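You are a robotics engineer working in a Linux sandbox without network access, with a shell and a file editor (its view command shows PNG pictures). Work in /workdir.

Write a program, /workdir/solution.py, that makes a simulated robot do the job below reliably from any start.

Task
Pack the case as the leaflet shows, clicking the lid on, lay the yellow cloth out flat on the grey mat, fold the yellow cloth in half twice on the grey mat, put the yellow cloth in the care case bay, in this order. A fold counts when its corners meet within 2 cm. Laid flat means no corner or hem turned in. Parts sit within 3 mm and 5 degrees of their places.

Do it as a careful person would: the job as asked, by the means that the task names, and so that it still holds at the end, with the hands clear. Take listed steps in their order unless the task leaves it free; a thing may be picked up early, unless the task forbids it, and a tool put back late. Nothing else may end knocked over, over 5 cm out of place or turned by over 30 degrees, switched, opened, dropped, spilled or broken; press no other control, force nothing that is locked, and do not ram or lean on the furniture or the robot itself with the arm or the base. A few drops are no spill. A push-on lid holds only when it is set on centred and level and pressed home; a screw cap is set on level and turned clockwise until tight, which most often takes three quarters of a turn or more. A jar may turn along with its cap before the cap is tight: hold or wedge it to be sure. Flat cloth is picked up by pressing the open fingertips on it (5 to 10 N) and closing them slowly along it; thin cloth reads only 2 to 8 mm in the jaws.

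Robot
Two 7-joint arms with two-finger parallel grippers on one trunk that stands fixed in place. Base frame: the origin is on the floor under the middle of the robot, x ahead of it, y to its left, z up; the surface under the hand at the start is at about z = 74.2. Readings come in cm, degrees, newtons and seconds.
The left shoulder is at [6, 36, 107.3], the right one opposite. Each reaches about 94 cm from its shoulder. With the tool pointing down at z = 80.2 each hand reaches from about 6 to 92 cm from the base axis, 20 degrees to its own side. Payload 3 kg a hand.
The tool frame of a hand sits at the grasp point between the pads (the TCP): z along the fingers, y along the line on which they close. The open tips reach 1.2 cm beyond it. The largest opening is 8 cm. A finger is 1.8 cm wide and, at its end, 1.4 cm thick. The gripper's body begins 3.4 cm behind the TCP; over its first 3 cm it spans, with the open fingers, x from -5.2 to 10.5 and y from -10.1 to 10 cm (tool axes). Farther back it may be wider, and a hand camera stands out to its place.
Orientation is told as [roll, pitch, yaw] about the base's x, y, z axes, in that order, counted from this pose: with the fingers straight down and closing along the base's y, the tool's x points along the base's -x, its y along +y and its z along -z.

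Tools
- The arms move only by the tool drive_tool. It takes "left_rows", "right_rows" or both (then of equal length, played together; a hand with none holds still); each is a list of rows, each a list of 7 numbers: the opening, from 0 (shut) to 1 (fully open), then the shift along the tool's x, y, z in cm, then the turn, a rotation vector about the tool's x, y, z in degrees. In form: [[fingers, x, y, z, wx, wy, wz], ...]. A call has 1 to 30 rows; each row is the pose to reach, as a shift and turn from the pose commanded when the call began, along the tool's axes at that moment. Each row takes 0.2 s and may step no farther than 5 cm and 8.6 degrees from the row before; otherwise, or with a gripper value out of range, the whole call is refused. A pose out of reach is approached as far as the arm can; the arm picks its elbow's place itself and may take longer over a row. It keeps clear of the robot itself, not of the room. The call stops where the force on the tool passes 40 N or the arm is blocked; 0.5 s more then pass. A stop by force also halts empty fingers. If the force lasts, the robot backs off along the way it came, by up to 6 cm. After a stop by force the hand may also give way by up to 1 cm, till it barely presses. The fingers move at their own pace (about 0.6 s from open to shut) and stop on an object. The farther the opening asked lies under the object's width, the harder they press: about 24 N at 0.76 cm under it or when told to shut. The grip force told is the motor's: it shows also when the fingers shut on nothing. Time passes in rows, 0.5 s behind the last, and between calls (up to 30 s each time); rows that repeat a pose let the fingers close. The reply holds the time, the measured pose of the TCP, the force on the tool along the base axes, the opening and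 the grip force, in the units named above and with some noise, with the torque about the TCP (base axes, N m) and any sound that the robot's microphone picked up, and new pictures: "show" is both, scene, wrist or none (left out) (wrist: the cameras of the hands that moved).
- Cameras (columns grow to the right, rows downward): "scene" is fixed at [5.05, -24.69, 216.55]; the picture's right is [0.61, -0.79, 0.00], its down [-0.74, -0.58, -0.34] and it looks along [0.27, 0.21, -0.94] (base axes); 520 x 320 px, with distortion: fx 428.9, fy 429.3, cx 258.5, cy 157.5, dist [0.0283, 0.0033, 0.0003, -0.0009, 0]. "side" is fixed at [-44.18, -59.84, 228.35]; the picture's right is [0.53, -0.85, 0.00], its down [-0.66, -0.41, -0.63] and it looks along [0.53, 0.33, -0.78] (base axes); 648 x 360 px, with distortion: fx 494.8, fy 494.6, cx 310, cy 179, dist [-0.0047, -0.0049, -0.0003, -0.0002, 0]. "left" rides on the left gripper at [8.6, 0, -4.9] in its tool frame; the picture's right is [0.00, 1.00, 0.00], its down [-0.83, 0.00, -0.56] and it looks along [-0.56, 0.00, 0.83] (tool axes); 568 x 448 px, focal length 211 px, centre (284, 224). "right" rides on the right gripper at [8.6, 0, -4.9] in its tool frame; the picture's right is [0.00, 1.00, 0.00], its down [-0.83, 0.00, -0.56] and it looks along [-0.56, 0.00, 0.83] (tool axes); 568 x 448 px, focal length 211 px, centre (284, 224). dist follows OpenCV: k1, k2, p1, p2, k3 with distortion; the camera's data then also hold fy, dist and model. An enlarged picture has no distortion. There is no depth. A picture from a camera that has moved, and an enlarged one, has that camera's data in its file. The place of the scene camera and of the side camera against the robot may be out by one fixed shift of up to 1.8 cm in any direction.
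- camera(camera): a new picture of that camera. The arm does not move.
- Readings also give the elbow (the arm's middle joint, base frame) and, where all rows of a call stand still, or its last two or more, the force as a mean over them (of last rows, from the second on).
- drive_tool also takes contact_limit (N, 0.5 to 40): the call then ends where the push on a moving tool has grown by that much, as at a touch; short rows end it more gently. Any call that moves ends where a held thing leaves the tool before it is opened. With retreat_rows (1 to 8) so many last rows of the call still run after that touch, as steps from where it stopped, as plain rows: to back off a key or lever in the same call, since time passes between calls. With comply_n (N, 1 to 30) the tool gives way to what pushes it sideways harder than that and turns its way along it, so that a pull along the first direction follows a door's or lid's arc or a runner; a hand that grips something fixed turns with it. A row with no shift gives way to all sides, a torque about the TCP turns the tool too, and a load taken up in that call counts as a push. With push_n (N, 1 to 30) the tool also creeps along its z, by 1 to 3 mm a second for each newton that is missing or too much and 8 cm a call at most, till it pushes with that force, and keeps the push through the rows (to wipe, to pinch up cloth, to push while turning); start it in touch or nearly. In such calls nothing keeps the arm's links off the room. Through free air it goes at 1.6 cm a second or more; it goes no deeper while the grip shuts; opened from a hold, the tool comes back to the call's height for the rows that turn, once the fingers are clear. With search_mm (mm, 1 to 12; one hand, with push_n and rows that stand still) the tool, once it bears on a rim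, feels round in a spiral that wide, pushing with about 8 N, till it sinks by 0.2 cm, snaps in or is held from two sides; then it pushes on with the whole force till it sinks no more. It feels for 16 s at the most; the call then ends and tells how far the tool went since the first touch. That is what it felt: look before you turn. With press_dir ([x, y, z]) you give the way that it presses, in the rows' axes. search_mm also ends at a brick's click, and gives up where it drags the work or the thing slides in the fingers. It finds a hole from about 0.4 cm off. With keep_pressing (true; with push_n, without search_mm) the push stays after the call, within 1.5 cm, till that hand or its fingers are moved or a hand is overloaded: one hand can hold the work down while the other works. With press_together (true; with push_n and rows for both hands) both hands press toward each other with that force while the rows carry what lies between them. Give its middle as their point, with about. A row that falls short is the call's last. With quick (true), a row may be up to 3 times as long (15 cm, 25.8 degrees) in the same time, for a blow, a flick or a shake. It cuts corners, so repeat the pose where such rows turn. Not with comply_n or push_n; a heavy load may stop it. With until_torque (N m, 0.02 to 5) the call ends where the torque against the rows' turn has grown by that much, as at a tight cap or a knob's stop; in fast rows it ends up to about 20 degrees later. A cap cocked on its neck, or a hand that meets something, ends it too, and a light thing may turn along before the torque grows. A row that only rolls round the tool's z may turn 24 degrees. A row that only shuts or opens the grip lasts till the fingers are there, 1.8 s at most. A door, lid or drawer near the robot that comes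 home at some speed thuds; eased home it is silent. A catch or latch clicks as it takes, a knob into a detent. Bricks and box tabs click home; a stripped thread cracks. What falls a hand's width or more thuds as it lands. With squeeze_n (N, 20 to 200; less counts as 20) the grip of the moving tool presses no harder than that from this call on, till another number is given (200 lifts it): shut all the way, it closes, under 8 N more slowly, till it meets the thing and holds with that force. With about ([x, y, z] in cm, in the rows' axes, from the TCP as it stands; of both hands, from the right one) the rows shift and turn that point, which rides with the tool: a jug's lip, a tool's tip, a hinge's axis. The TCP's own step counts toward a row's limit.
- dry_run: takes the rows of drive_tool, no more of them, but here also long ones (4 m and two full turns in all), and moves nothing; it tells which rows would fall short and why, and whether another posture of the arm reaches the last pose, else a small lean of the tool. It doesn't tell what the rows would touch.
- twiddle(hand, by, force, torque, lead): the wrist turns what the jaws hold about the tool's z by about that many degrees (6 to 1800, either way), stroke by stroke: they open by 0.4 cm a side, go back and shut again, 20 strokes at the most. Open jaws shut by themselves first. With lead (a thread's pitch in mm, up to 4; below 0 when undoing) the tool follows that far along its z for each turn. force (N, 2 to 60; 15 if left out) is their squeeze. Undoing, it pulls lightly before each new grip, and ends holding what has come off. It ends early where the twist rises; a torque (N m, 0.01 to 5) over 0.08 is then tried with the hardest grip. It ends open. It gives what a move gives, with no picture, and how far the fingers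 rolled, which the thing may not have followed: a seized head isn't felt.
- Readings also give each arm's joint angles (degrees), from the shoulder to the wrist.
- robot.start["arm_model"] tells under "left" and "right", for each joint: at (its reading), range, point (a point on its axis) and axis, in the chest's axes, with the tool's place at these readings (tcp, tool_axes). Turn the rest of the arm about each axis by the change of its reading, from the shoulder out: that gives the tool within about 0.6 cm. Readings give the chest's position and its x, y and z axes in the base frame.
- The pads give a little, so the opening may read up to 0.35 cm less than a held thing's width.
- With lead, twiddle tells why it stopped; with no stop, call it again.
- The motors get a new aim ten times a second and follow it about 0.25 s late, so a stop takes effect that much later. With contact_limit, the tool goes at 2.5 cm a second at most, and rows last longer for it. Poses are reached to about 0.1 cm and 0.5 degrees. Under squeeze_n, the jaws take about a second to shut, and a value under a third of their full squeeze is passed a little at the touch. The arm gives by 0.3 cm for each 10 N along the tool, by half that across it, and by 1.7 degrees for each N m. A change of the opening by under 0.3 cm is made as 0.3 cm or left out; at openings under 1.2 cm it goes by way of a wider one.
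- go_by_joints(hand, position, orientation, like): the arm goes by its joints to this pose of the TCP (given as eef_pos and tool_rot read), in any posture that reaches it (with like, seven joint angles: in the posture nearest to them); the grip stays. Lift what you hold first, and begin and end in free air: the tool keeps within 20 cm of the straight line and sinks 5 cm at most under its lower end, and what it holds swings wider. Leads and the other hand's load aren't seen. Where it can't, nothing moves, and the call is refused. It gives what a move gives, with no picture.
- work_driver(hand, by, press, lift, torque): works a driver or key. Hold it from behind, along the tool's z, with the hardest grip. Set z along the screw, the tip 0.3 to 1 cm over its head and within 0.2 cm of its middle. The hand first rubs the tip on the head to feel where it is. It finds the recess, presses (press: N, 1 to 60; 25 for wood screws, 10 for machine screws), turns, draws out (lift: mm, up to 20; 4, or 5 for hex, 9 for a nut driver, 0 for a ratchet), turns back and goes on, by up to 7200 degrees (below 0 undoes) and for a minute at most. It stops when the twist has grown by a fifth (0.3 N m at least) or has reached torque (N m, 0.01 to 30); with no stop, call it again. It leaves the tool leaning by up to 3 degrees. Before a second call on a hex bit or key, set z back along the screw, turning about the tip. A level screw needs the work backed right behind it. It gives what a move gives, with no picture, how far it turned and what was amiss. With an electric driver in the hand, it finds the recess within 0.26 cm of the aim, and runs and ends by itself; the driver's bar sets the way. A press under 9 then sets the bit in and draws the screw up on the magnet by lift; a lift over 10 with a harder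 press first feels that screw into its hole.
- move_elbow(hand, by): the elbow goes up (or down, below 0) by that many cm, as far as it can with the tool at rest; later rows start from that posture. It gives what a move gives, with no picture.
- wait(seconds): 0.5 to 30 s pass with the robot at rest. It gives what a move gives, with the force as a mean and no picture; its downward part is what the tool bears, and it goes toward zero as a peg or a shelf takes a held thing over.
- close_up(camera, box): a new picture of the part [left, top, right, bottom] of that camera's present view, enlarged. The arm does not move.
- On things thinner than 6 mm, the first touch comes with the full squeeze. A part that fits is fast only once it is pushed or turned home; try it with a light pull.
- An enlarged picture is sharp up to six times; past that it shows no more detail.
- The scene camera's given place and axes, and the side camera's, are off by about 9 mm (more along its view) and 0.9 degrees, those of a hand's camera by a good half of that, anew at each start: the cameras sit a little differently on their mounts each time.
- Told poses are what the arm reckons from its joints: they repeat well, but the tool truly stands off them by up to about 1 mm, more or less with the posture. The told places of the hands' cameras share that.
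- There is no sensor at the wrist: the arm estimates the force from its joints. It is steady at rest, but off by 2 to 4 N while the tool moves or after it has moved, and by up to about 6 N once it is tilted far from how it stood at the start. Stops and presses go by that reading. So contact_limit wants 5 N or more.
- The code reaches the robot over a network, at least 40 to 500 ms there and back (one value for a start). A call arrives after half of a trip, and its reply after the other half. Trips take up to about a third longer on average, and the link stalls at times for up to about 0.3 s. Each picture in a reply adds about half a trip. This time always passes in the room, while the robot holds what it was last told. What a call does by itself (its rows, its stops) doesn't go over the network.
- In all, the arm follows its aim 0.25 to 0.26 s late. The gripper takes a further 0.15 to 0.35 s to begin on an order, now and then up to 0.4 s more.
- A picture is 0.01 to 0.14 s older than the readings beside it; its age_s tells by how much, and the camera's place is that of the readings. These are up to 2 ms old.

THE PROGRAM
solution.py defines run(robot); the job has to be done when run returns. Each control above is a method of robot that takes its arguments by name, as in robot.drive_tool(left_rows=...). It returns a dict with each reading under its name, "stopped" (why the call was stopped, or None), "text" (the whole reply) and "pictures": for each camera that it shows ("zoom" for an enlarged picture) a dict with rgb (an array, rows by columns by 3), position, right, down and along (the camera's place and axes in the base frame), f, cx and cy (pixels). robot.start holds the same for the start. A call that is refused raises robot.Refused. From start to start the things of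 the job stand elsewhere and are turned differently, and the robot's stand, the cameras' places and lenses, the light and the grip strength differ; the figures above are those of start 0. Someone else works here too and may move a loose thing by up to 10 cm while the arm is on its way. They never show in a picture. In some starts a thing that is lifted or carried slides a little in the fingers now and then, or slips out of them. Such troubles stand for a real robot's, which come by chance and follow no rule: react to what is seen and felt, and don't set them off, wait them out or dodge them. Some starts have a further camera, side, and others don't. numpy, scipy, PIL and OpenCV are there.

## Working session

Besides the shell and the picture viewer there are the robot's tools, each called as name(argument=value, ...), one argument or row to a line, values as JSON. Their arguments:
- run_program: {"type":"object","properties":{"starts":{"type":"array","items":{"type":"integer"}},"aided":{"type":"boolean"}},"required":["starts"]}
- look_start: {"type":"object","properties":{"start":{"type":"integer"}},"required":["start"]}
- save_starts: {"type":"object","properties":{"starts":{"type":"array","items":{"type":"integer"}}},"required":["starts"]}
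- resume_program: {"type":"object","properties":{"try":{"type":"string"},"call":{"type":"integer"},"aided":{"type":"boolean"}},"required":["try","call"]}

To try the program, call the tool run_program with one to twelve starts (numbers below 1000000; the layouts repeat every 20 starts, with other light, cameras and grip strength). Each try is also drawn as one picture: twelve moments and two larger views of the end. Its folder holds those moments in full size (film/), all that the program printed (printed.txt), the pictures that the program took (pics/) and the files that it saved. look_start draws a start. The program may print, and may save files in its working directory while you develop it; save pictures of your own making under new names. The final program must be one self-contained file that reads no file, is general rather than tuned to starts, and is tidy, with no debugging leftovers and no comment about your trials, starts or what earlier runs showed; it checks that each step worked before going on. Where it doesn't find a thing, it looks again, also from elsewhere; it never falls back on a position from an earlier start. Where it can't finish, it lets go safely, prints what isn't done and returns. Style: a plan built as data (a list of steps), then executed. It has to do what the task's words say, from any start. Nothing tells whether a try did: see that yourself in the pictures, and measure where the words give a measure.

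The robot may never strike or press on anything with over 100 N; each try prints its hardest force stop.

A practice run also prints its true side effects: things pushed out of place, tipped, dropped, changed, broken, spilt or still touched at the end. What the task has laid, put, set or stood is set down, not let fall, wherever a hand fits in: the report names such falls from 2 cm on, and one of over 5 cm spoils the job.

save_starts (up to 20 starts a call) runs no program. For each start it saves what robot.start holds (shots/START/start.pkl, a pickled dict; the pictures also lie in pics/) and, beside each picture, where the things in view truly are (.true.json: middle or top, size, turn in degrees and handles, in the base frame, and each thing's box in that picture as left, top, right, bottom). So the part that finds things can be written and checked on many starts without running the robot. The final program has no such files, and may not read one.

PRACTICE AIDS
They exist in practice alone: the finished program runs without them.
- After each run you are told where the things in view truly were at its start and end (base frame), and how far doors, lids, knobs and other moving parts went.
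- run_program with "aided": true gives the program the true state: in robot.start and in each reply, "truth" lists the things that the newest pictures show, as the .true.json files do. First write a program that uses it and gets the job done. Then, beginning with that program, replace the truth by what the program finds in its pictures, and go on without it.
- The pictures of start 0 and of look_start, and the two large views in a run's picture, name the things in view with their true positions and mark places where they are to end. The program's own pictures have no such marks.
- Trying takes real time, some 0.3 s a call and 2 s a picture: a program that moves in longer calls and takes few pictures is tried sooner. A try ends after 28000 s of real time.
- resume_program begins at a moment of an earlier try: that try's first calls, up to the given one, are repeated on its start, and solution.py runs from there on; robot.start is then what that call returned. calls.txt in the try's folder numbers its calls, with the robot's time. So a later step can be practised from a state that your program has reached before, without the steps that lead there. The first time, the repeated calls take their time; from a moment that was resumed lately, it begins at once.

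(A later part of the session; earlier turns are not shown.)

```bash
cd /workdir; cat src/s50_pack.py
```

```text
# ---------------------------------------------------------------- the job: packing

def gap_to_box(local, radius, xs, ys):
    """Distance on the level from a disc to a box."""
    out = np.maximum([xs[0] - local[0], ys[0] - local[1]], [local[0] - xs[1], local[1] - ys[1]])
    return np.linalg.norm(np.maximum(out, 0)) + min(out.max(), 0) - radius


def gaps_to(places, points):
    """For each place, the distance on the level to the nearest of these points."""
    places = np.asarray(places, float)[..., None, :2]
    return np.linalg.norm(places - np.asarray(points)[:, :2], axis=-1).min(-1, initial=99.0)


@dataclass
class Hold:
    """A part in a hand: the hand's pitch, how far the part hangs below the TCP, and how far it reaches out."""
    hand: str
    part: Part
    pitch: float
    depth: float
    radius: float
    width: float = 0.0

    def pose(self, base, yaw):
        """The pose of the hand that puts the part's underside there."""
        return pose(base, base[2] + self.depth, yaw, self.pitch)


class Packer:
    """Puts the parts into the case. The right hand serves the case; the left hands parts over by way of the mat."""

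    def __init__(self, bench):
        self.bench, self.rig = bench, bench.rig
        self.mistaken = {part: [] for part in PARTS}  # places where a closer look did not find the part

    # looking

    def survey(self, parts=PARTS, near=None):
        """Finds these parts, standing or lying. It looks around `near` first, then from more sides until all are seen."""
        bench = self.bench
        views = [(hand, bench.mat.world(ahead, left), yaw) for hand, ahead, left, yaw in (
            ("left", -4, 34, 0), ("left", -6, 30, -75), ("right", -6, -6, 40), ("right", -4, -28, 0),
            ("left", -10, 38, 40), ("left", 4, 30, -130), ("right", -4, -14, -30), ("right", -12, -2, 110))]
        if near is not None:
            hand = "left" if self.rig.stretch("right", near) > REACH - 14 else "right"
            views = [(hand, near, self.rig.easy_yaw(hand, near) + 45 * side) for side in (1, -1)] + views
        for part in parts:
            bench.feet.pop(part, None)
            bench.lying.pop(part, None)
        pictures = []
        for hand, target, yaw in views:
            pictures.append(bench.view(hand, at(target, bench.table), 38, yaw, 12, 25))
            if len(pictures) < 2:
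                continue
            heap = cloth_places(pictures, bench.mat.world(0.0, 25.0), bench.table + 1.5)
            bench.heap = heap if len(heap) > 0.7 * len(bench.heap) else bench.heap
            for part in sorted(set(parts) - set(bench.feet), key=(LID, TIN, BOTTLE, ROUGE, BRUSH).index):
                self.spot(part, pictures, *((near, 18) if near is not None and len(pictures) == 2
                                            else (bench.mat.world(-2.0, 5.0), 55)))
            if len(bench.feet) == len(PARTS):
                return
            if len(pictures) == 4:
                self.mistaken = {part: [] for part in PARTS}
        raise Trouble("not found: " + ", ".join(part.name for part in PARTS if part not in bench.feet))

    def spot(self, part, pictures, centre, half):
        """Notes where the part is, if these pictures show it plainly."""
        bench = self.bench
        taken = [(foot, other.radius) for other, foot in bench.feet.items()] + [(xy, 0.5) for xy in self.mistaken[part]]
        xy, score = find_standing(part, pictures, centre, half, bench.table, taken)
        note("survey", part.name, xy, score)
        if part.bands and score < 0.6:
            grasp, yaw, lying = find_lying(part, pictures, centre, half, bench.table)
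            note("   lying", grasp, yaw, lying)
            if lying > max(score, 0.34):
                xy, score, bench.lying[part] = grasp, lying, yaw
        if part in bench.lying or score > (0.58 if part is TIN and gaps_to(xy, bench.heap) < 1 and len(pictures) < 4 else 0.4):
            bench.feet[part] = at(xy, bench.floor_at(xy, part.radius))

    def sight(self, hand, part, foot, reach=4.0):
        """The exact place of a part that stands within `reach` of `foot`, or None."""
        picture = self.rig.look(hand, foot + UP * part.height / 2, 3 + part.height / 3 + reach / 2)
        xy, score = find_standing(part, [picture], foot, reach, foot[2])
        if score < 0.22:
            note("sight", part.name, "none", score)
            return None
        xy, share = fit_standing(part, picture, xy, foot[2])
        note("sight", part.name, xy, score, share, "err", xy - where(part.name)[:2])
        return xy if share > 0.55 else None

    def touches_cloth(self, hand, part):
        """Whether the cloth stands against the part. Where it may, a look from straight above tells."""
        bench = self.bench
        foot = bench.feet[part]
        if gaps_to(foot, bench.heap) > part.radius + 3.5:
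            return False
        yaw = bearing(foot[:2] - self.rig.shoulder[hand])
        picture = bench.view(hand, foot + UP * 3, 24, yaw, 15 if self.rig.stretch(hand, foot) > 55 else 30, 18,
                             straight_down=True)
        heap = cloth_places([picture], foot, bench.table + 3)
        bench.heap = np.r_[bench.heap[gaps_to(bench.heap, [foot]) > 8],
                           heap[np.abs(gaps_to(heap, [foot]) - part.radius - 4.2) < 4]]
        note("cloth gap", part.name, gaps_to(foot, bench.heap) - part.radius)
        return gaps_to(foot, bench.heap) < part.radius + 1.2

    # planning

    def clearances(self, part, xy, yaw, opening):
        """How far the hand, holding `part` at xy, keeps from each other part."""
        level = self.bench.floor_at(xy, part.radius) + (TIP + 0.3 if part in self.bench.lying else part.grip)
        gaps = {}
        for other, foot in self.bench.feet.items():
            if other is part:
                continue
            local = Frame(np.asarray(xy[:2]), yaw).local(foot)
            above = foot[2] + other.height - level
            side = opening / 2 + np.interp(above, [0, 3.4], [1.5, 2.8])
            gaps[other] = gap_to_box(local, other.radius, (-1.1, 1.1), (-side, side)) if above > -TIP - 0.3 else 9.0
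            if above > 3.4 - 0.5:
                gaps[other] = min(gaps[other], gap_to_box(local, other.radius, (-10.5, 5.2), (-10.1, 10.1)))
        return gaps

    def best_yaw(self, hand, part, xy):
        """The best yaw for handling the part at xy, and the parts that are in the way even so."""
        bench = self.bench
        opening = 2 * part.radius + 1.8
        soft = np.r_[bench.heap, bench.case_walls()]
        choices = []
        for yaw in bench.lying[part] + np.arange(-720, 360, 180) if part in bench.lying else np.arange(-270.0, 270.0, 10.0):
            lean = abs(self.rig.lean(hand, xy, yaw))
            if abs(yaw - self.rig.easy_yaw(hand, xy)) > 135:
                continue
            gaps = self.clearances(part, xy, yaw, opening)
            blockers = [other for other, gap in gaps.items() if gap < 0.7]
            ahead, aside = np.abs(Frame(np.asarray(xy[:2]), yaw).local(soft)).T
            under_fingers = np.sum((ahead < 1.5) * np.interp(aside, [part.radius + 0.8, opening / 2 + 2.2], [0.6, 0]))
            under_body = np.sum((ahead < 8) & (aside < 9))
            cost = (10 * len(blockers) - min([2.5, *gaps.values()]) + under_fingers + 0.002 * under_body
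                    + abs(yaw) / 150 + (lean / 5) ** 2)
            choices.append((cost, yaw, blockers))
        return min(choices, key=lambda choice: choice[0])[1:]

    def free_spot(self, hold):
        """A place on the mat within reach of both the holding hand and the right one, clear of other things."""
        bench, rig, part = self.bench, self.rig, hold.part
        spots = bench.mat.world(*np.meshgrid(np.arange(-14, 14.1, 2), np.arange(-14, 14.1, 2))).reshape(-1, 2)
        merit = 2 * np.minimum(gaps_to(spots, bench.heap), 9) + 2 * np.minimum(gaps_to(spots, bench.case_walls()), 12)
        for hand in {hold.hand, "right"}:
            stretch = rig.stretch(hand, spots)
            merit -= 3 * np.abs(stretch - np.clip(stretch, NEAREST + 5, REACH - 3))
        for other, foot in bench.feet.items():
            if other is not part:
                distance = gaps_to(spots, [foot])
                merit += 3 * np.minimum(distance, 8) + (abs(other.height - part.height) > 2.4) * np.minimum(distance, 17)
        shared = spots[np.argmin(np.maximum(*(rig.stretch(hand, spots) for hand in HANDS)))]
        away = gaps_to(spots, [shared])
        merit += 0.8 * np.minimum(away, 17) if part.height > 5 and LID not in bench.packed else -0.05 * away
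        return spots[np.argmax(merit - 0.02 * gaps_to(spots, [bench.feet[part]]))]

    def carry_levels(self, hold, places):
        """For each place, the height of the TCP at which the part and the hand clear everything there."""
        bench, part = self.bench, hold.part
        things = [([foot], other.radius, foot[2] + other.height) for other, foot in bench.feet.items() if other is not part]
        things += [(bench.case_walls(), 0.5, bench.table + CASE_HEIGHT), (bench.heap, 0.5, bench.table + 6.5)]
        levels = np.full(len(places), bench.mat_top + 1.8 + hold.depth)
        for points, radius, top in things:
            gaps = gaps_to(places, points) - radius
            levels = np.maximum(levels, np.select([gaps < hold.radius + 1.2, gaps < part.radius + 4.0, gaps < 16],
                                                  [top + 1.5 + hold.depth, top + 1.2 + TIP, top + 1.5 - 3.4]))
        return levels

    # handling

    def pick(self, hand, part, high):
        """Takes hold of the part where it stands, by its very top if `high`. None if that did not work."""
        bench, rig = self.bench, self.rig
        foot = bench.feet[part]
        yaw, _ = self.best_yaw(hand, part, foot)
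        depth = max(part.grip, part.height - 0.1) if high else part.grip
        hold = Hold(hand, part, np.clip(rig.lean(hand, foot, yaw), -15, 20), depth, part.radius, part.width_at(depth))
        bench.give_room(hand, foot)
        rig.opening[hand] = min(8.0, 2 * part.radius + (0.9 if high else 1.8))
        tallest = max(f[2] + p.height for p, f in bench.feet.items() if np.linalg.norm(f[:2] - foot[:2]) < 17)
        hover = max(foot[2] + part.height + 3.5, tallest - 1.0, foot[2] + 8.0)
        bench.fly(hand, raised(hold.pose(foot, yaw), hover), rest=1)
        xy = self.sight(hand, part, foot)
        if xy is None:
            self.mistaken[part].append(foot)
            self.survey([part], foot[:2])
            return None
        self.mistaken[part].clear()
        bench.feet[part] = at(xy, bench.floor_at(xy, part.radius))
        if np.linalg.norm(xy - foot[:2]) > 1.0:
            return None
        return self.close_on(hold, hold.pose(bench.feet[part], yaw), part.height - depth)

    def close_on(self, hold, grasp, proud):
        """Comes down on a part that stands `proud` over the pose `grasp`, and grips it. None if that did not work."""
        rig, hand = self.rig, hold.hand
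        hover = rig.pose(hand)[2]
        rig.go(hand, raised(grasp, hover), raised(grasp, grasp[2] + proud + TIP + 0.6), step=2.0)
        rig.go(hand, grasp, step=0.5, contact_limit=8)
        if rig.pose(hand)[2] < grasp[2] + 0.4:
            rig.settle(hand, grasp, 0.06)
            rig.set_opening([hand], 0)
            note("gripped", hold.part.name, rig.width(hand), rig.pose(hand) - grasp, grasp[3:], inhand(hand, hold.part))
            if abs(rig.width(hand) - hold.width + 0.1) < 0.4:
                return hold
            rig.set_opening([hand], hold.width + 1.0)
        note("blocked", rig.pose(hand), grasp, rig.force(hand))
        rig.go(hand, raised(rig.pose(hand), hover), step=2.0)
        self.survey([hold.part], grasp[:2])
        return None

    def let_go(self, hold):
        rig, hand, part = self.rig, hold.hand, hold.part
        rig.set_opening([hand], max(rig.width(hand), hold.width) + 0.7)
        rig.opening[hand] = max(rig.opening[hand], 2 * part.radius + 0.6)
        place = rig.pose(hand)
        clear = place[2] + part.height - hold.depth + TIP + 0.5
        rig.go(hand, raised(place, clear), raised(place, max(clear + 2.0, self.bench.table + 10)), step=1.5, rest=1)

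    def kept(self, hold):
        """Whether the part is still in the fingers, if only by a narrower place. If it is not, it is looked for."""
        rig, hand, part = self.rig, hold.hand, hold.part
        if rig.state["stopped"]:
            rig.play({hand: [rig.pose(hand)] * 3})
        if rig.width(hand) > hold.width - 0.25:
            return True
        if rig.width(hand) > 1.0 and part not in self.bench.lying:
            rig.play({hand: [rig.pose(hand)] * 4})
            depths = np.arange(hold.depth, part.height, 0.1)
            narrow = [depth for depth in depths if part.width_at(depth) < rig.width(hand) + 0.2]
            note("SLID", part.name, rig.width(hand), narrow[:1], inhand(hand, part))
            if rig.width(hand) > 1.0:
                hold.depth, hold.width = (narrow or [hold.depth])[0], rig.width(hand) + 0.1
                return True
        place = rig.pose(hand)
        note("LOST", part.name, place, inhand(hand, part))
        if rig.width(hand) > 1.0:
            return True
        rig.go(hand, raised(place, self.bench.table + CRUISE + 3), step=2.0)
        self.survey([part], place[:2])
        return False

    def carry(self, hold, base, yaw):
        """Takes the held part's underside to `base`, no higher than is needed. False if it got lost on the way.

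        It halts before the case, so that a part that has slid in the fingers is raised over the wall.
        """
        rig, hand = self.rig, hold.hand
        extra = 0.0
        for _ in range(6):
            start, target = rig.pose(hand), hold.pose(base, yaw)
            path = np.linspace(start, target, 2 + int(np.linalg.norm(target[:2] - start[:2])))
            apart = np.linalg.norm(path[:, None, :2] - path[:, :2], axis=-1)
            path[:, 2] = (self.carry_levels(hold, path) - 0.8 * np.maximum(apart - 2.5, 0)).max(1) + extra
            halt = int(np.argmax(gaps_to(path, self.bench.case_walls()) < hold.radius + 2.5))
            path = path[:halt] if halt > 4 else [*path, target]
            stopped = rig.go(hand, path[0], step=1.5, smooth=True) or rig.go(hand, *path, step=2.0, smooth=True, rest=1)
            if not self.kept(hold):
                return False
            if np.linalg.norm((rig.pose(hand) - hold.pose(base, yaw))[:3]) < 0.5:
                note("held", hold.part.name, inhand(hand, hold.part))
                return True
            extra += 1.5 * bool(stopped)
        raise Trouble(f"the way with the {hold.part.name} is blocked")

    def set_down(self, hold, spot=None, yaw=None):
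        """Puts the held part on the mat, by default on a free spot. False if it got lost on the way."""
        bench, rig, hand = self.bench, self.rig, hold.hand
        spot = at(self.free_spot(hold) if spot is None else spot, bench.mat_top)
        yaw = self.best_yaw(hand, hold.part, spot)[0] if yaw is None else yaw
        bench.give_room(hand, spot)
        if not self.carry(hold, spot + UP * 1.8, yaw):
            return False
        rig.lower(hand, spot[2] + hold.depth - 0.4, step=0.2)
        self.let_go(hold)
        bench.feet[hold.part] = spot
        return True

    def stand_up(self, part):
        """One step toward standing a fallen part up: it is laid on the mat foot to the robot, and from there raised."""
        bench, rig = self.bench, self.rig
        hand = bench.hand_for(bench.feet[part])
        rig.opening[hand] = 2 * part.radius + 2.0
        above = bench.view(hand, bench.feet[part], 22, self.best_yaw(hand, part, bench.feet[part])[0], 10, 10, True)
        xy, bearing_to_foot, score = find_lying(part, [above], bench.feet[part], 10, bench.feet[part][2])
        note("lying", part.name, xy, bearing_to_foot, score, where(part.name))
        if score < 0.25:
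            self.survey([part], xy)
            return
        bench.feet[part], bench.lying[part] = at(xy, bench.floor_at(xy)), bearing_to_foot
        spots = bench.mat.world(*np.meshgrid(np.arange(0.0, 11, 2), np.arange(-6.0, 11, 2))).reshape(-1, 2)
        things = np.r_[bench.heap, bench.case_walls(), [f[:2] for p, f in bench.feet.items() if p is not part]]
        room = gaps_to(spots[:, None] - np.outer([0, 6, 12, 18], [1, 0]), things).min(1)
        spot = spots[np.argmax(np.minimum(room, 13) - np.maximum(rig.stretch(hand, spots) - REACH + 8, 0))]
        backward = rig.wrist_yaw(hand, spot, 180.0)
        ready = np.linalg.norm(xy - spot) < 3 and abs(wrap(bearing_to_foot - 180)) < 15
        yaw = backward + wrap(bearing_to_foot - 180) if ready else self.best_yaw(hand, part, xy)[0]
        hold = Hold(hand, part, -20.0 if ready else 0.0, max(part.lying_height, TIP + 0.4), part.grip, 2 * part.lying_height)
        grasp = hold.pose(bench.feet[part], yaw)
        bench.fly(hand, raised(grasp, bench.table + 11))
        if not self.close_on(hold, grasp, 2 * part.radius - hold.depth):
            return
        if not ready:
            if self.set_down(hold, spot, rig.wrist_yaw(hand, spot, 180 + yaw - bearing_to_foot)):
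                bench.lying[part] = 180.0
            return
        upright = pose(xy, bench.mat_top + part.grip + 1.5, yaw, hold.pitch + 90)
        rig.go(hand, raised(grasp, upright[2]), upright, step=1.5, rest=1)
        if self.kept(hold):
            rig.lower(hand, upright[2] - 2.2, step=0.15)
            rig.set_opening([hand], rig.opening[hand] + hold.width + 2.0)
            back = rig.pose(hand) + np.r_[-5 * attitude(*upright[3:])[:, 2], 0, 0, 0]
            rig.go(hand, back, raised(back, bench.table + 20), pose(back, bench.table + 20, yaw), step=2.0)
            del bench.lying[part]

    def fetch(self, part):
        """Gets the part into the right hand, first moving aside whatever stands in the way."""
        bench = self.bench
        wanted = [part]
        for _ in range(20):
            current = wanted[-1]
            hand = bench.hand_for(bench.feet[current])
            tangled = current not in bench.lying and self.touches_cloth(hand, current)
            blockers = [other for other in self.best_yaw(hand, current, bench.feet[current])[1]
                        if other not in wanted and other not in bench.packed]
            if blockers:
                wanted.append(max(blockers, key=lambda other: other.height))
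            elif current in bench.lying:
                self.stand_up(current)
            elif hold := self.pick(hand, current, tangled):
                if current is part and hand == "right" and not tangled:
                    return hold
                if self.set_down(hold) and current is not part:
                    wanted.pop()
                if tangled:
                    bench.heap = bench.heap[:0]
                    self.survey([])
        raise Trouble(f"the {part.name} could not be picked up")

    def line_up(self, hold):
        """Brings the held part next to its seat and takes the case's exact place. False if the part got lost."""
        bench, part = self.bench, hold.part
        for _ in range(3):
            hover = bench.table + (CASE_FLOOR + TIN.height + 1.8 if part is LID else CASE_HEIGHT + 1.5)
            beyond = at(bench.seat(part)[:2] + 2.5 * heading(bench.case.yaw), hover)
            if not self.carry(hold, beyond, bench.case.yaw):
                return False
            standing = [(part, beyond)] + [(p, bench.seat(p)) for p in bench.packed]
            picture = self.rig.look("right", at(bench.seat(part), bench.table + CASE_RACK), 10.0)
            focus = bench.case.local(bench.seat(part))[1]
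            if any(bench.refit_case(picture, bench.case, shift, standing, focus) for shift in (0, 1.5)):
                return True
            self.rig.go("right", raised(self.rig.pose("right"), bench.table + CRUISE + hold.depth + 3), step=2.0)
            bench.locate_case()
        raise Trouble("the holes of the case were not seen")

    def over_seat(self, hold, height):
        """Holds the part this high over its seat, and gives the pose of the hand with the part seated."""
        rig = self.rig
        seated = hold.pose(self.bench.seat(hold.part), self.bench.case.yaw)
        above = raised(seated, seated[2] + height)
        rig.go("right", raised(seated, max(rig.pose("right")[2], above[2])), above, step=0.8, rest=1)
        rig.settle("right", above)
        return seated

    def insert(self, hold):
        """Lowers the held part into its hole, feeling for it if it meets the rim. False if it does not go in."""
        rig = self.rig
        seated = self.over_seat(hold, CASE_RACK - CASE_FLOOR + 0.5)
        for _ in range(3):
            rig.lower("right", seated[2] - 0.4, step=0.2)
            note("lowered", rig.pose("right") - seated, rig.force("right"))
            if rig.pose("right")[2] < seated[2] + 1.1 or rig.width("right") < hold.width - 0.8:
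                self.let_go(hold)
                return True
            rig.play({"right": [rig.pose("right")] * 3}, push_n=5, search_mm=3)
            note("searched", rig.pose("right") - seated, rig.force("right"))
        return False

    def click_on(self, hold):
        """Sets the held lid on the tin and presses it home. True once it has been heard to snap."""
        rig = self.rig
        seated = self.over_seat(hold, LID.height + 0.4)
        rig.heard.clear()
        rig.lower("right", seated[2] - 0.4, step=0.15)
        note("lowered", rig.pose("right") - seated, rig.force("right"))
        rig.play({"right": [rig.pose("right")] * 8}, push_n=15)
        note("pushed", rig.pose("right") - seated, rig.force("right"))
        self.let_go(hold)
        top = self.bench.seat(LID) + UP * LID.height
        touch = pose(top, top[2] + TIP, seated[3])
        rig.opening["right"] = 1.5
        for _ in range(3):
            rig.go("right", raised(touch, rig.pose("right")[2]), raised(touch, touch[2] + 1.2), step=2.0, rest=1)
            rig.lower("right", touch[2] - 0.5, step=0.2)
            rig.play({"right": [rig.pose("right")] * 10}, push_n=30)
            proud = rig.pose("right")[2] - touch[2]
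            note("pressed", proud, rig.force("right"), rig.heard)
            rig.go("right", raised(rig.pose("right"), self.bench.table + 10), step=1.5, rest=1)
            if any("snap" in sound or "click" in sound for sound in rig.heard):
                return True
        return proud < 0.15

    def seated(self, part):
        """Whether the part is seen standing in its seat."""
        seat = self.bench.seat(part)
        xy = self.sight("right", part, seat, 1.0)
        note("seated", part.name, None if xy is None else xy - seat[:2])
        return xy is not None and np.linalg.norm(xy - seat[:2]) < 0.6

    def pack(self, part):
        """Puts one part in its place and sees that it is there."""
        bench = self.bench
        for _ in range(8):
            hold = self.fetch(part)
            if not self.line_up(hold):
                continue
            placed = self.click_on(hold) if part is LID else self.insert(hold)
            if placed and self.seated(part):
                bench.feet[part] = bench.seat(part)
                bench.packed.append(part)
                return
            if placed or part is LID:
                self.survey([part], bench.seat(part)[:2])
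            elif self.set_down(hold):
                bench.locate_case()
        raise Trouble(f"the {part.name} did not go into its place")
```

```bash
cd /workdir; cat dev/sp.sh dev/fd.sh; cat dev/devhead.py dev/chead.py; ls runs | tail -60 | tr '\n' ' '
```

```text
#!/bin/bash
# compact view of the cloth work
for d in /workdir/runs/$1_start${2:-*}; do echo "== $(basename $d)"; sed -n '/PACKED/,$p' $d/log.txt | grep -v 'time cap' | grep -E 'PACKED|length|apart|failed|   hem|pinch \[|STOP|take|LOST|curl \[|lay again|open up|DONE|TROUBLE|excess|not there' | sed -E "s/array//g; s/  */ /g; s/np.float64//g; s/[][(),'{}]//g; s/left/L/g; s/right/R/g; s/pinch [LR] /=/; s/take ([LR]) (-?[0-9]+)\.[0-9]+ true/\1\2 c/; s/CLOTH LOST ([LR]).* ([0-9]+)\.[0-9]*$/lost\2/; s/lost7[56]//; s/STOP.*(left the tool|L the tool).*/STOPheld/; s/STOP.*(other arm|40 N|blocked|body).*/STOP \1/; s/STOP.*out of reach.*/STOPreach/; s/length/len/; s/step failed/FAIL/; s/hem .* ([0-9.]+) ([0-9]) ([0-9])$/S\1/; s/curl .* ([0-9.]+) true.*/c\1/; s/lay again (-?[0-9]+)\.[0-9]+ (-?1) ([0-9.]+) (.).*/AGAIN \1 \2 \3\4/; s/open up/OPEN/; s/^ ?([0-9]+)\.[0-9] ([0-9]+) (DONE|TROUBLE|PACKED)/\1 \2 \3@\1/; s/(lay|fold|put) the cloth //; s/ the cloth//; s/out flat on the mat/FLAT/" | awk '{$1="";$2=""; printf "%s|",$0}' | sed 's/  */ /g; s/| |/|/g; s/| =/=/g; s/| /|/g; s/c /c/g'; echo; done
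#!/bin/bash
for d in /workdir/runs/$1_start*; do grep -q FLAT $d/log.txt || continue; echo "== $(basename $d)"; awk '/FLAT/{on=1} on{print} /TROUBLE/{on=0}' $d/log.txt | grep -E 'pinch \[|bared|laid|excess|measure \[|toppled|TROUBLE|towed' | sed -E 's/\[\[.*\]\] [0-9.]+//' | cut -c1-110 | tr -s ' ' | awk '{$1="";$2="";printf "%s|",$0}' | sed "s/  */ /g; s/[()']//g"; echo; done
import pickle, time
_T0=time.time(); _LOG=open('log.txt','w'); _RIG=[]
np.set_printoptions(precision=2,suppress=True,linewidth=200)
def note(*a):
    t=_RIG[0].state['clock'] if _RIG else 0
    print('%6.1f %4d'%(t,time.time()-_T0),*[round(float(x),2) if isinstance(x,(float,np.floating)) else (repr(x) if isinstance(x,str) and '\n' in x else x) for x in a],file=_LOG,flush=True)
_look=Rig.look; _N=[0]
def _keep(self,hand,*a,**k):
    p=_look(self,hand,*a,**k); _N[0]+=1
    q=Picture.__new__(Picture); q.__dict__.update(p.__dict__); d=dict(q.__dict__); d['rgb']=d['rgb'].astype(np.float16)
    d.update(hand=hand,pose=self.pose(hand),width=self.width(hand),clock=self.state['clock'],truth=self.state.get('truth'))
    pickle.dump(d,open('look%03d.pkl'%_N[0],'wb')); note('   look',_N[0],hand)
    return p
Rig.look=_keep
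_init=Rig.__init__
def _i(self,robot):
    if 'arm_model' not in robot.start: robot.start['arm_model']={h:{'point':[0,np.array([6,36*SIDE[h],0])]} for h in HANDS}
    _init(self,robot); _RIG[:]=[self]
Rig.__init__=_i
def truth(name):
    for t in _RIG[0].state.get('truth') or []:
        if t['name']==name: return t
_SEEN={}
def where(name):
    t=truth(name) or _SEEN.get(name)
    if not t: return np.full(3,np.nan)
    return np.array(t.get('centre') or t.get('top'),float)
def inhand(hand,part):
    r=_RIG[0]; p=r.pose(hand); tool=attitude(*p[3:]); t=truth(part.name)
    if not t: return None
    return 'true',(where(part.name)-p[:3])@tool-[0,0,part.grip-part.height/2],{k:v for k,v in t.items() if k in('tilt',)}
_play=Rig.play
def _p(self,tracks,**o):
    r=_play(self,tracks,**o)
    for t in self.state.get('truth') or []: _SEEN[t['name']]=t
    for l in self.state['text'].split('\n'):
        if l.startswith('heard'): note('   ',l,[k for k in self.state if 'hear' in k or 'sound' in k])
    if r and ('changed by as much' not in r or max(np.linalg.norm(self.force(h)) for h in HANDS)>30): note('    STOP',r[:110],self.state.get(r))
    return r
Rig.play=_p

_ca=Rig.close_along
def _c(self,*a,**k):
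    _ca(self,*a,**k)
    if self.state['stopped']: note('    STOP close',self.state['stopped'][:110])
Rig.close_along=_c
import glob
def restore(robot):
    """dev: a Bench as it was after packing, for resumed runs"""
    bench=Bench(robot); rig=bench.rig
    t=robot.camera(camera='scene')['truth']; T={x['name']:x for x in t}
    key=np.array(T['yellow cloth']['centre'][:2]); m=np.array((T['grey mat'].get('top') or T['grey mat']['centre'])[:2])
    best=None
    for f in glob.glob('/workdir/runs/0*/bench.pkl'):
        d=pickle.load(open(f,'rb')); run=f.split('/')[-2]
        if TRY and run!=TRY: continue
        e=np.linalg.norm(d['mat']['origin']-m)
        if best is None or e<best[0]: best=(e,d,run)
    d=best[1]; bench.table=d['table']; bench.mat=Frame(**d['mat']); bench.case=Frame(**d['case']); rig.mount=d['mount']; rig.grey=d['grey']
    bench.packed=list(PARTS); bench.feet={p:bench.seat(p) for p in PARTS}
    for h in HANDS: rig.opening[h]=0. if rig.state[h+'_grasp_force']>5 else rig.width(h)
    bench.holding={h for h in HANDS if rig.opening[h]==0 and rig.width(h)>.08}
    note('restored',best[2],bench.mat); return bench
def cloth_truth(tag=None):
    t=truth('yellow cloth') or _SEEN.get('yellow cloth')
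    if not t: return np.full((4,3),np.nan)
    if tag: note(tag,np.array(t['own_corners']).tolist(),'open',t['lies_open'],'top',t['top_z'])
    return np.array(t['own_corners'])
_SHOTS=[]
def _flush():
    n=len(_SHOTS); cols=4; S=320; M=np.zeros((-(-n//cols)*S,cols*S,3),np.uint8)
    for k,(im,tag) in enumerate(_SHOTS):
        im=cv2.resize(im,(S,S),interpolation=cv2.INTER_AREA); cv2.putText(im,'%d %s'%(k,tag),(3,14),0,0.5,(0,255,255),1); M[k//cols*S:k//cols*S+S,k%cols*S:k%cols*S+S]=im
    cv2.imwrite('shots.png',M[:,:,::-1])
def show_top(picture,centre,tag,half=21,z=74.3,marks=()):
    g=Grid(centre,half,320/2/half); im=np.ascontiguousarray(np.clip(np.nan_to_num(g.view(picture,z)),0,255).astype(np.uint8)[::-1,::-1])
    def px(xy): return tuple(int(round(v)) for v in (g.size-1-g.cells(xy))[::-1])
    for k,c in enumerate(cloth_truth()):
        if np.isfinite(c).all():
            u=px(picture.on_plane(picture.pixels(c),z)); cv2.circle(im,u,3,(255,0,0),1); cv2.putText(im,str(k),(u[0]+4,u[1]),0,0.4,(255,0,0),1)
    for m in marks: cv2.drawMarker(im,px(m),(0,0,255),cv2.MARKER_CROSS,8,1)
    _SHOTS.append((im,tag)); _flush()
def snap(tag,target=None,r=20,cam='scene'):
    """dev: enlarged view of a fixed camera"""
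    rig=_RIG[0]; robot=rig.robot
    if cam not in _CAM: _CAM[cam]=robot.camera(camera=cam)['pictures'][cam]
    p=_CAM[cam]; target=np.array(target if target is not None else (truth('yellow cloth') or _SEEN['yellow cloth'])['centre'],float)
    d=target-np.array(p['position']); z=d@p['along']; u=np.array([p['cx']+p['f']*(d@p['right'])/z,p['cy']+p['f']*(d@p['down'])/z]); k=r*p['f']/z
    H,W=p['rgb'].shape[:2]; u=np.clip(u,k,np.array([W,H])-k)
    o=robot.close_up(camera=cam,box=[int(u[0]-k),int(u[1]-k),int(u[0]+k),int(u[1]+k)])
    _SHOTS.append((np.ascontiguousarray(o['pictures']['zoom']['rgb']),tag)); _flush()
_CAM={}
def hand_snap(hand,tag,target=None,r=None):
    rig=_RIG[0]
    if target is None: im=rig.robot.camera(camera=hand)['pictures'][hand]['rgb']; im=im[:,60:-60]
    else:
        im=np.clip(np.nan_to_num(_look(rig,hand,target,r).rgb),0,255).astype(np.uint8); w=(im.shape[1]-im.shape[0])//2; im=im[:,w:im.shape[1]-w] if w>0 else im
    _SHOTS.append((np.ascontiguousarray(im),tag)); _flush()
TRY=None
Picture.hide_=Picture.hide
def raw_snap(hand,*a,**k):
    Picture.hide=lambda *a:None
    try: _hs(hand,*a,**k)
    finally: Picture.hide=Picture.hide_
_hs=hand_snap; hand_snap=raw_snap
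def variant():
    import os
    f='/workdir/dev/variant'; k=int(open(f).read()) if os.path.exists(f) else 0
    open(f,'w').write(str(k+1)); return k
def lean_place(dr,h,xy,z,yaw,tilt=None):
    p=dr.place(h,xy,z,yaw)
    return p if tilt is None else tilted(pose(xy,z,yaw),np.array(tilt,float))
def touch2(dr,P,extra=0.):
    rig=dr.rig; T=dr.bench.mat_top; top=T+12
    lift={h:TIP*np.cos(np.radians(np.hypot(*P[h][4:])))+.9*abs(np.sin(np.radians(np.hypot(*P[h][4:]))))*.6 for h in P}
    r=through(rig,{h:raised(rig.pose(h),max(top,rig.pose(h)[2])) for h in P},{h:raised(P[h],top) for h in P},{h:raised(P[h],T+lift[h]+2) for h in P},{h:raised(P[h],T+lift[h]+.45+extra) for h in P},step=4,rest=1)
    rig.play({h:[rig.pose(h)]*5 for h in P},push_n=4); return r,{h:(round(float(rig.pose(h)[2]-T-lift[h]),2),round(rig.force(h)[2])) for h in P}
def pinch2(dr,spots,opening=5.,push=8,rate=1.5,lift=1.0,tag='',shift=None):
    """spots: hand -> (xy, yaw[, tilt]); both at once"""
    bench,rig=dr.bench,dr.rig; T=bench.mat_top
    for h in spots: rig.opening[h]=opening
    P={h:lean_place(dr,h,m[0],T+TIP,*m[1:]) for h,m in spots.items()}
    r,z=touch2(dr,P)
    if tag:
        for h in P: hand_snap(h,h+' touch',rig.pose(h)[:3]-[0,0,1],4.5)
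    O=[*np.linspace(opening,0,2+int(rate*opening)),0,0,0,0]
    for h in P: rig.opening[h]=0
    def row(h,o):
        s=np.zeros(3) if not shift else at(shift[h],0.)@attitude(*rig.pose(h)[3:])*(1-o/opening)
        return [float(o)/8,*s.tolist(),0.,0.,0.]
    rig.state=rig.robot.drive_tool(**{h+'_rows':[row(h,o) for o in O] for h in P},push_n=push); w=[rig.width(h) for h in P]; st=rig.state['stopped']
    rig.play({h:[rig.pose(h)]*2 for h in P})
    rig.move({h:[raised(rig.pose(h),rig.pose(h)[2]+lift)] for h in P},step=1,rest=2)
    note('pinch2',tag,r,z,st,w,'->',[rig.width(h) for h in P]); return all(rig.width(h)>.09 for h in P)
def shifted(dr,base,d,z,keep=False):
    return {h:(np.r_[p[:2]+d,z,p[3:]] if keep else dr.place(h,p[:2]+d,z,p[3])) for h,p in base.items()}
def nudge(dr,h,xy,yaw,d,opening=5.,tilt=None,push=5,tag=''):
    rig=dr.rig; T=dr.bench.mat_top; rig.opening[h]=opening
    r,z=touch2(dr,{h:lean_place(dr,h,xy,T+TIP,yaw,tilt)})
    p=rig.pose(h); r=rig.go(h,np.r_[p[:2]+d,p[2:]],step=.5,rest=1,push_n=push)
    rig.go(h,raised(rig.pose(h),T+6),step=2.,rest=1); note('nudge',z,r); return gaps('nudged '+tag)
def cloth_note(tag):
    t=truth('yellow cloth') or _SEEN.get('yellow cloth')
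    if not t: return
    C=np.array(t['own_corners']); g={'%d%d'%(j,i):round(float(np.linalg.norm(C[i]-C[j])),1) for i in range(4) for j in range(i) if np.linalg.norm(C[i]-C[j])<6}
    note(tag,str((C-[0,0,74.2]).round(1).tolist()).replace(' ',''),t['lies_open'],round(t['top_z']-74.2,1),str(g).replace(' ','').replace("'",''))
def true_corner(xy):
    C=cloth_truth(); d=np.linalg.norm(C[:,:2]-xy,axis=1); return 'true %d %.1f'%(np.argmin(d),d.min()) if np.isfinite(d).all() else ''
def shown(picture,outline):
    ext=np.abs(outline.points-outline.centre).max()
    show_top(picture,outline.centre,'%d'%_RIG[0].state['clock'],11 if ext<11.5 else 21 if ext<19 else 26,marks=[t.xy for t in outline.tips()])
def dims(outline,tag):
    c=outline.corners(); P=list(zip(c,c[1:]+c[:1]))
    note(tag,'size',outline.size(),'area',outline.area,'sides',np.array([np.linalg.norm(a.xy-b.xy) for a,b in P]),'flaw',np.array([t.flaw for t in c]),'bend',np.array([outline.bend(a,b) for a,b in P]),np.array([t.xy for t in c]).round(1).tolist()); cloth_note(tag)

def dev_gathered(dr,touches,opening):
    if opening>6:
        for h in HANDS: hand_snap(h,h+' gathered',dr.rig.pose(h)[:3]-[0,0,.6],5)
def dev_packet(f):
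    f.draper.step_aside(HANDS); o=f.draper.survey(13); c=o.corners()[3].xy+[2,-2]
    p=f.bench.view('left',at(c,f.bench.mat_top),13,-45,10,7,straight_down=True); note('OPEN CORNER'); show_top(p,c,'corner',6,74.5)
083_start31 083_start34 083_start37 083_start45 083_start58 084_start11 084_start12 084_start17 084_start18 084_start3 084_start5 085_start10 085_start11 085_start17 085_start18 085_start3 086_start12 086_start17 086_start18 087_start22 088_start22 089_start22 090_start22 091_start22 092_start22 093_start22 094_start22 095_start22 096_start22 097_start22 098_start40 098_start41 098_start42 098_start43 098_start44 098_start46 098_start48 098_start51 098_start52 098_start57 098_start65 098_start78 099_start24 100_start24 101_start24 102_start24 103_start60 103_start61 103_start62 103_start63 103_start64 103_start66 103_start68 103_start71 103_start72 103_start77 103_start85 103_start98 104_start0 105_start1 
```

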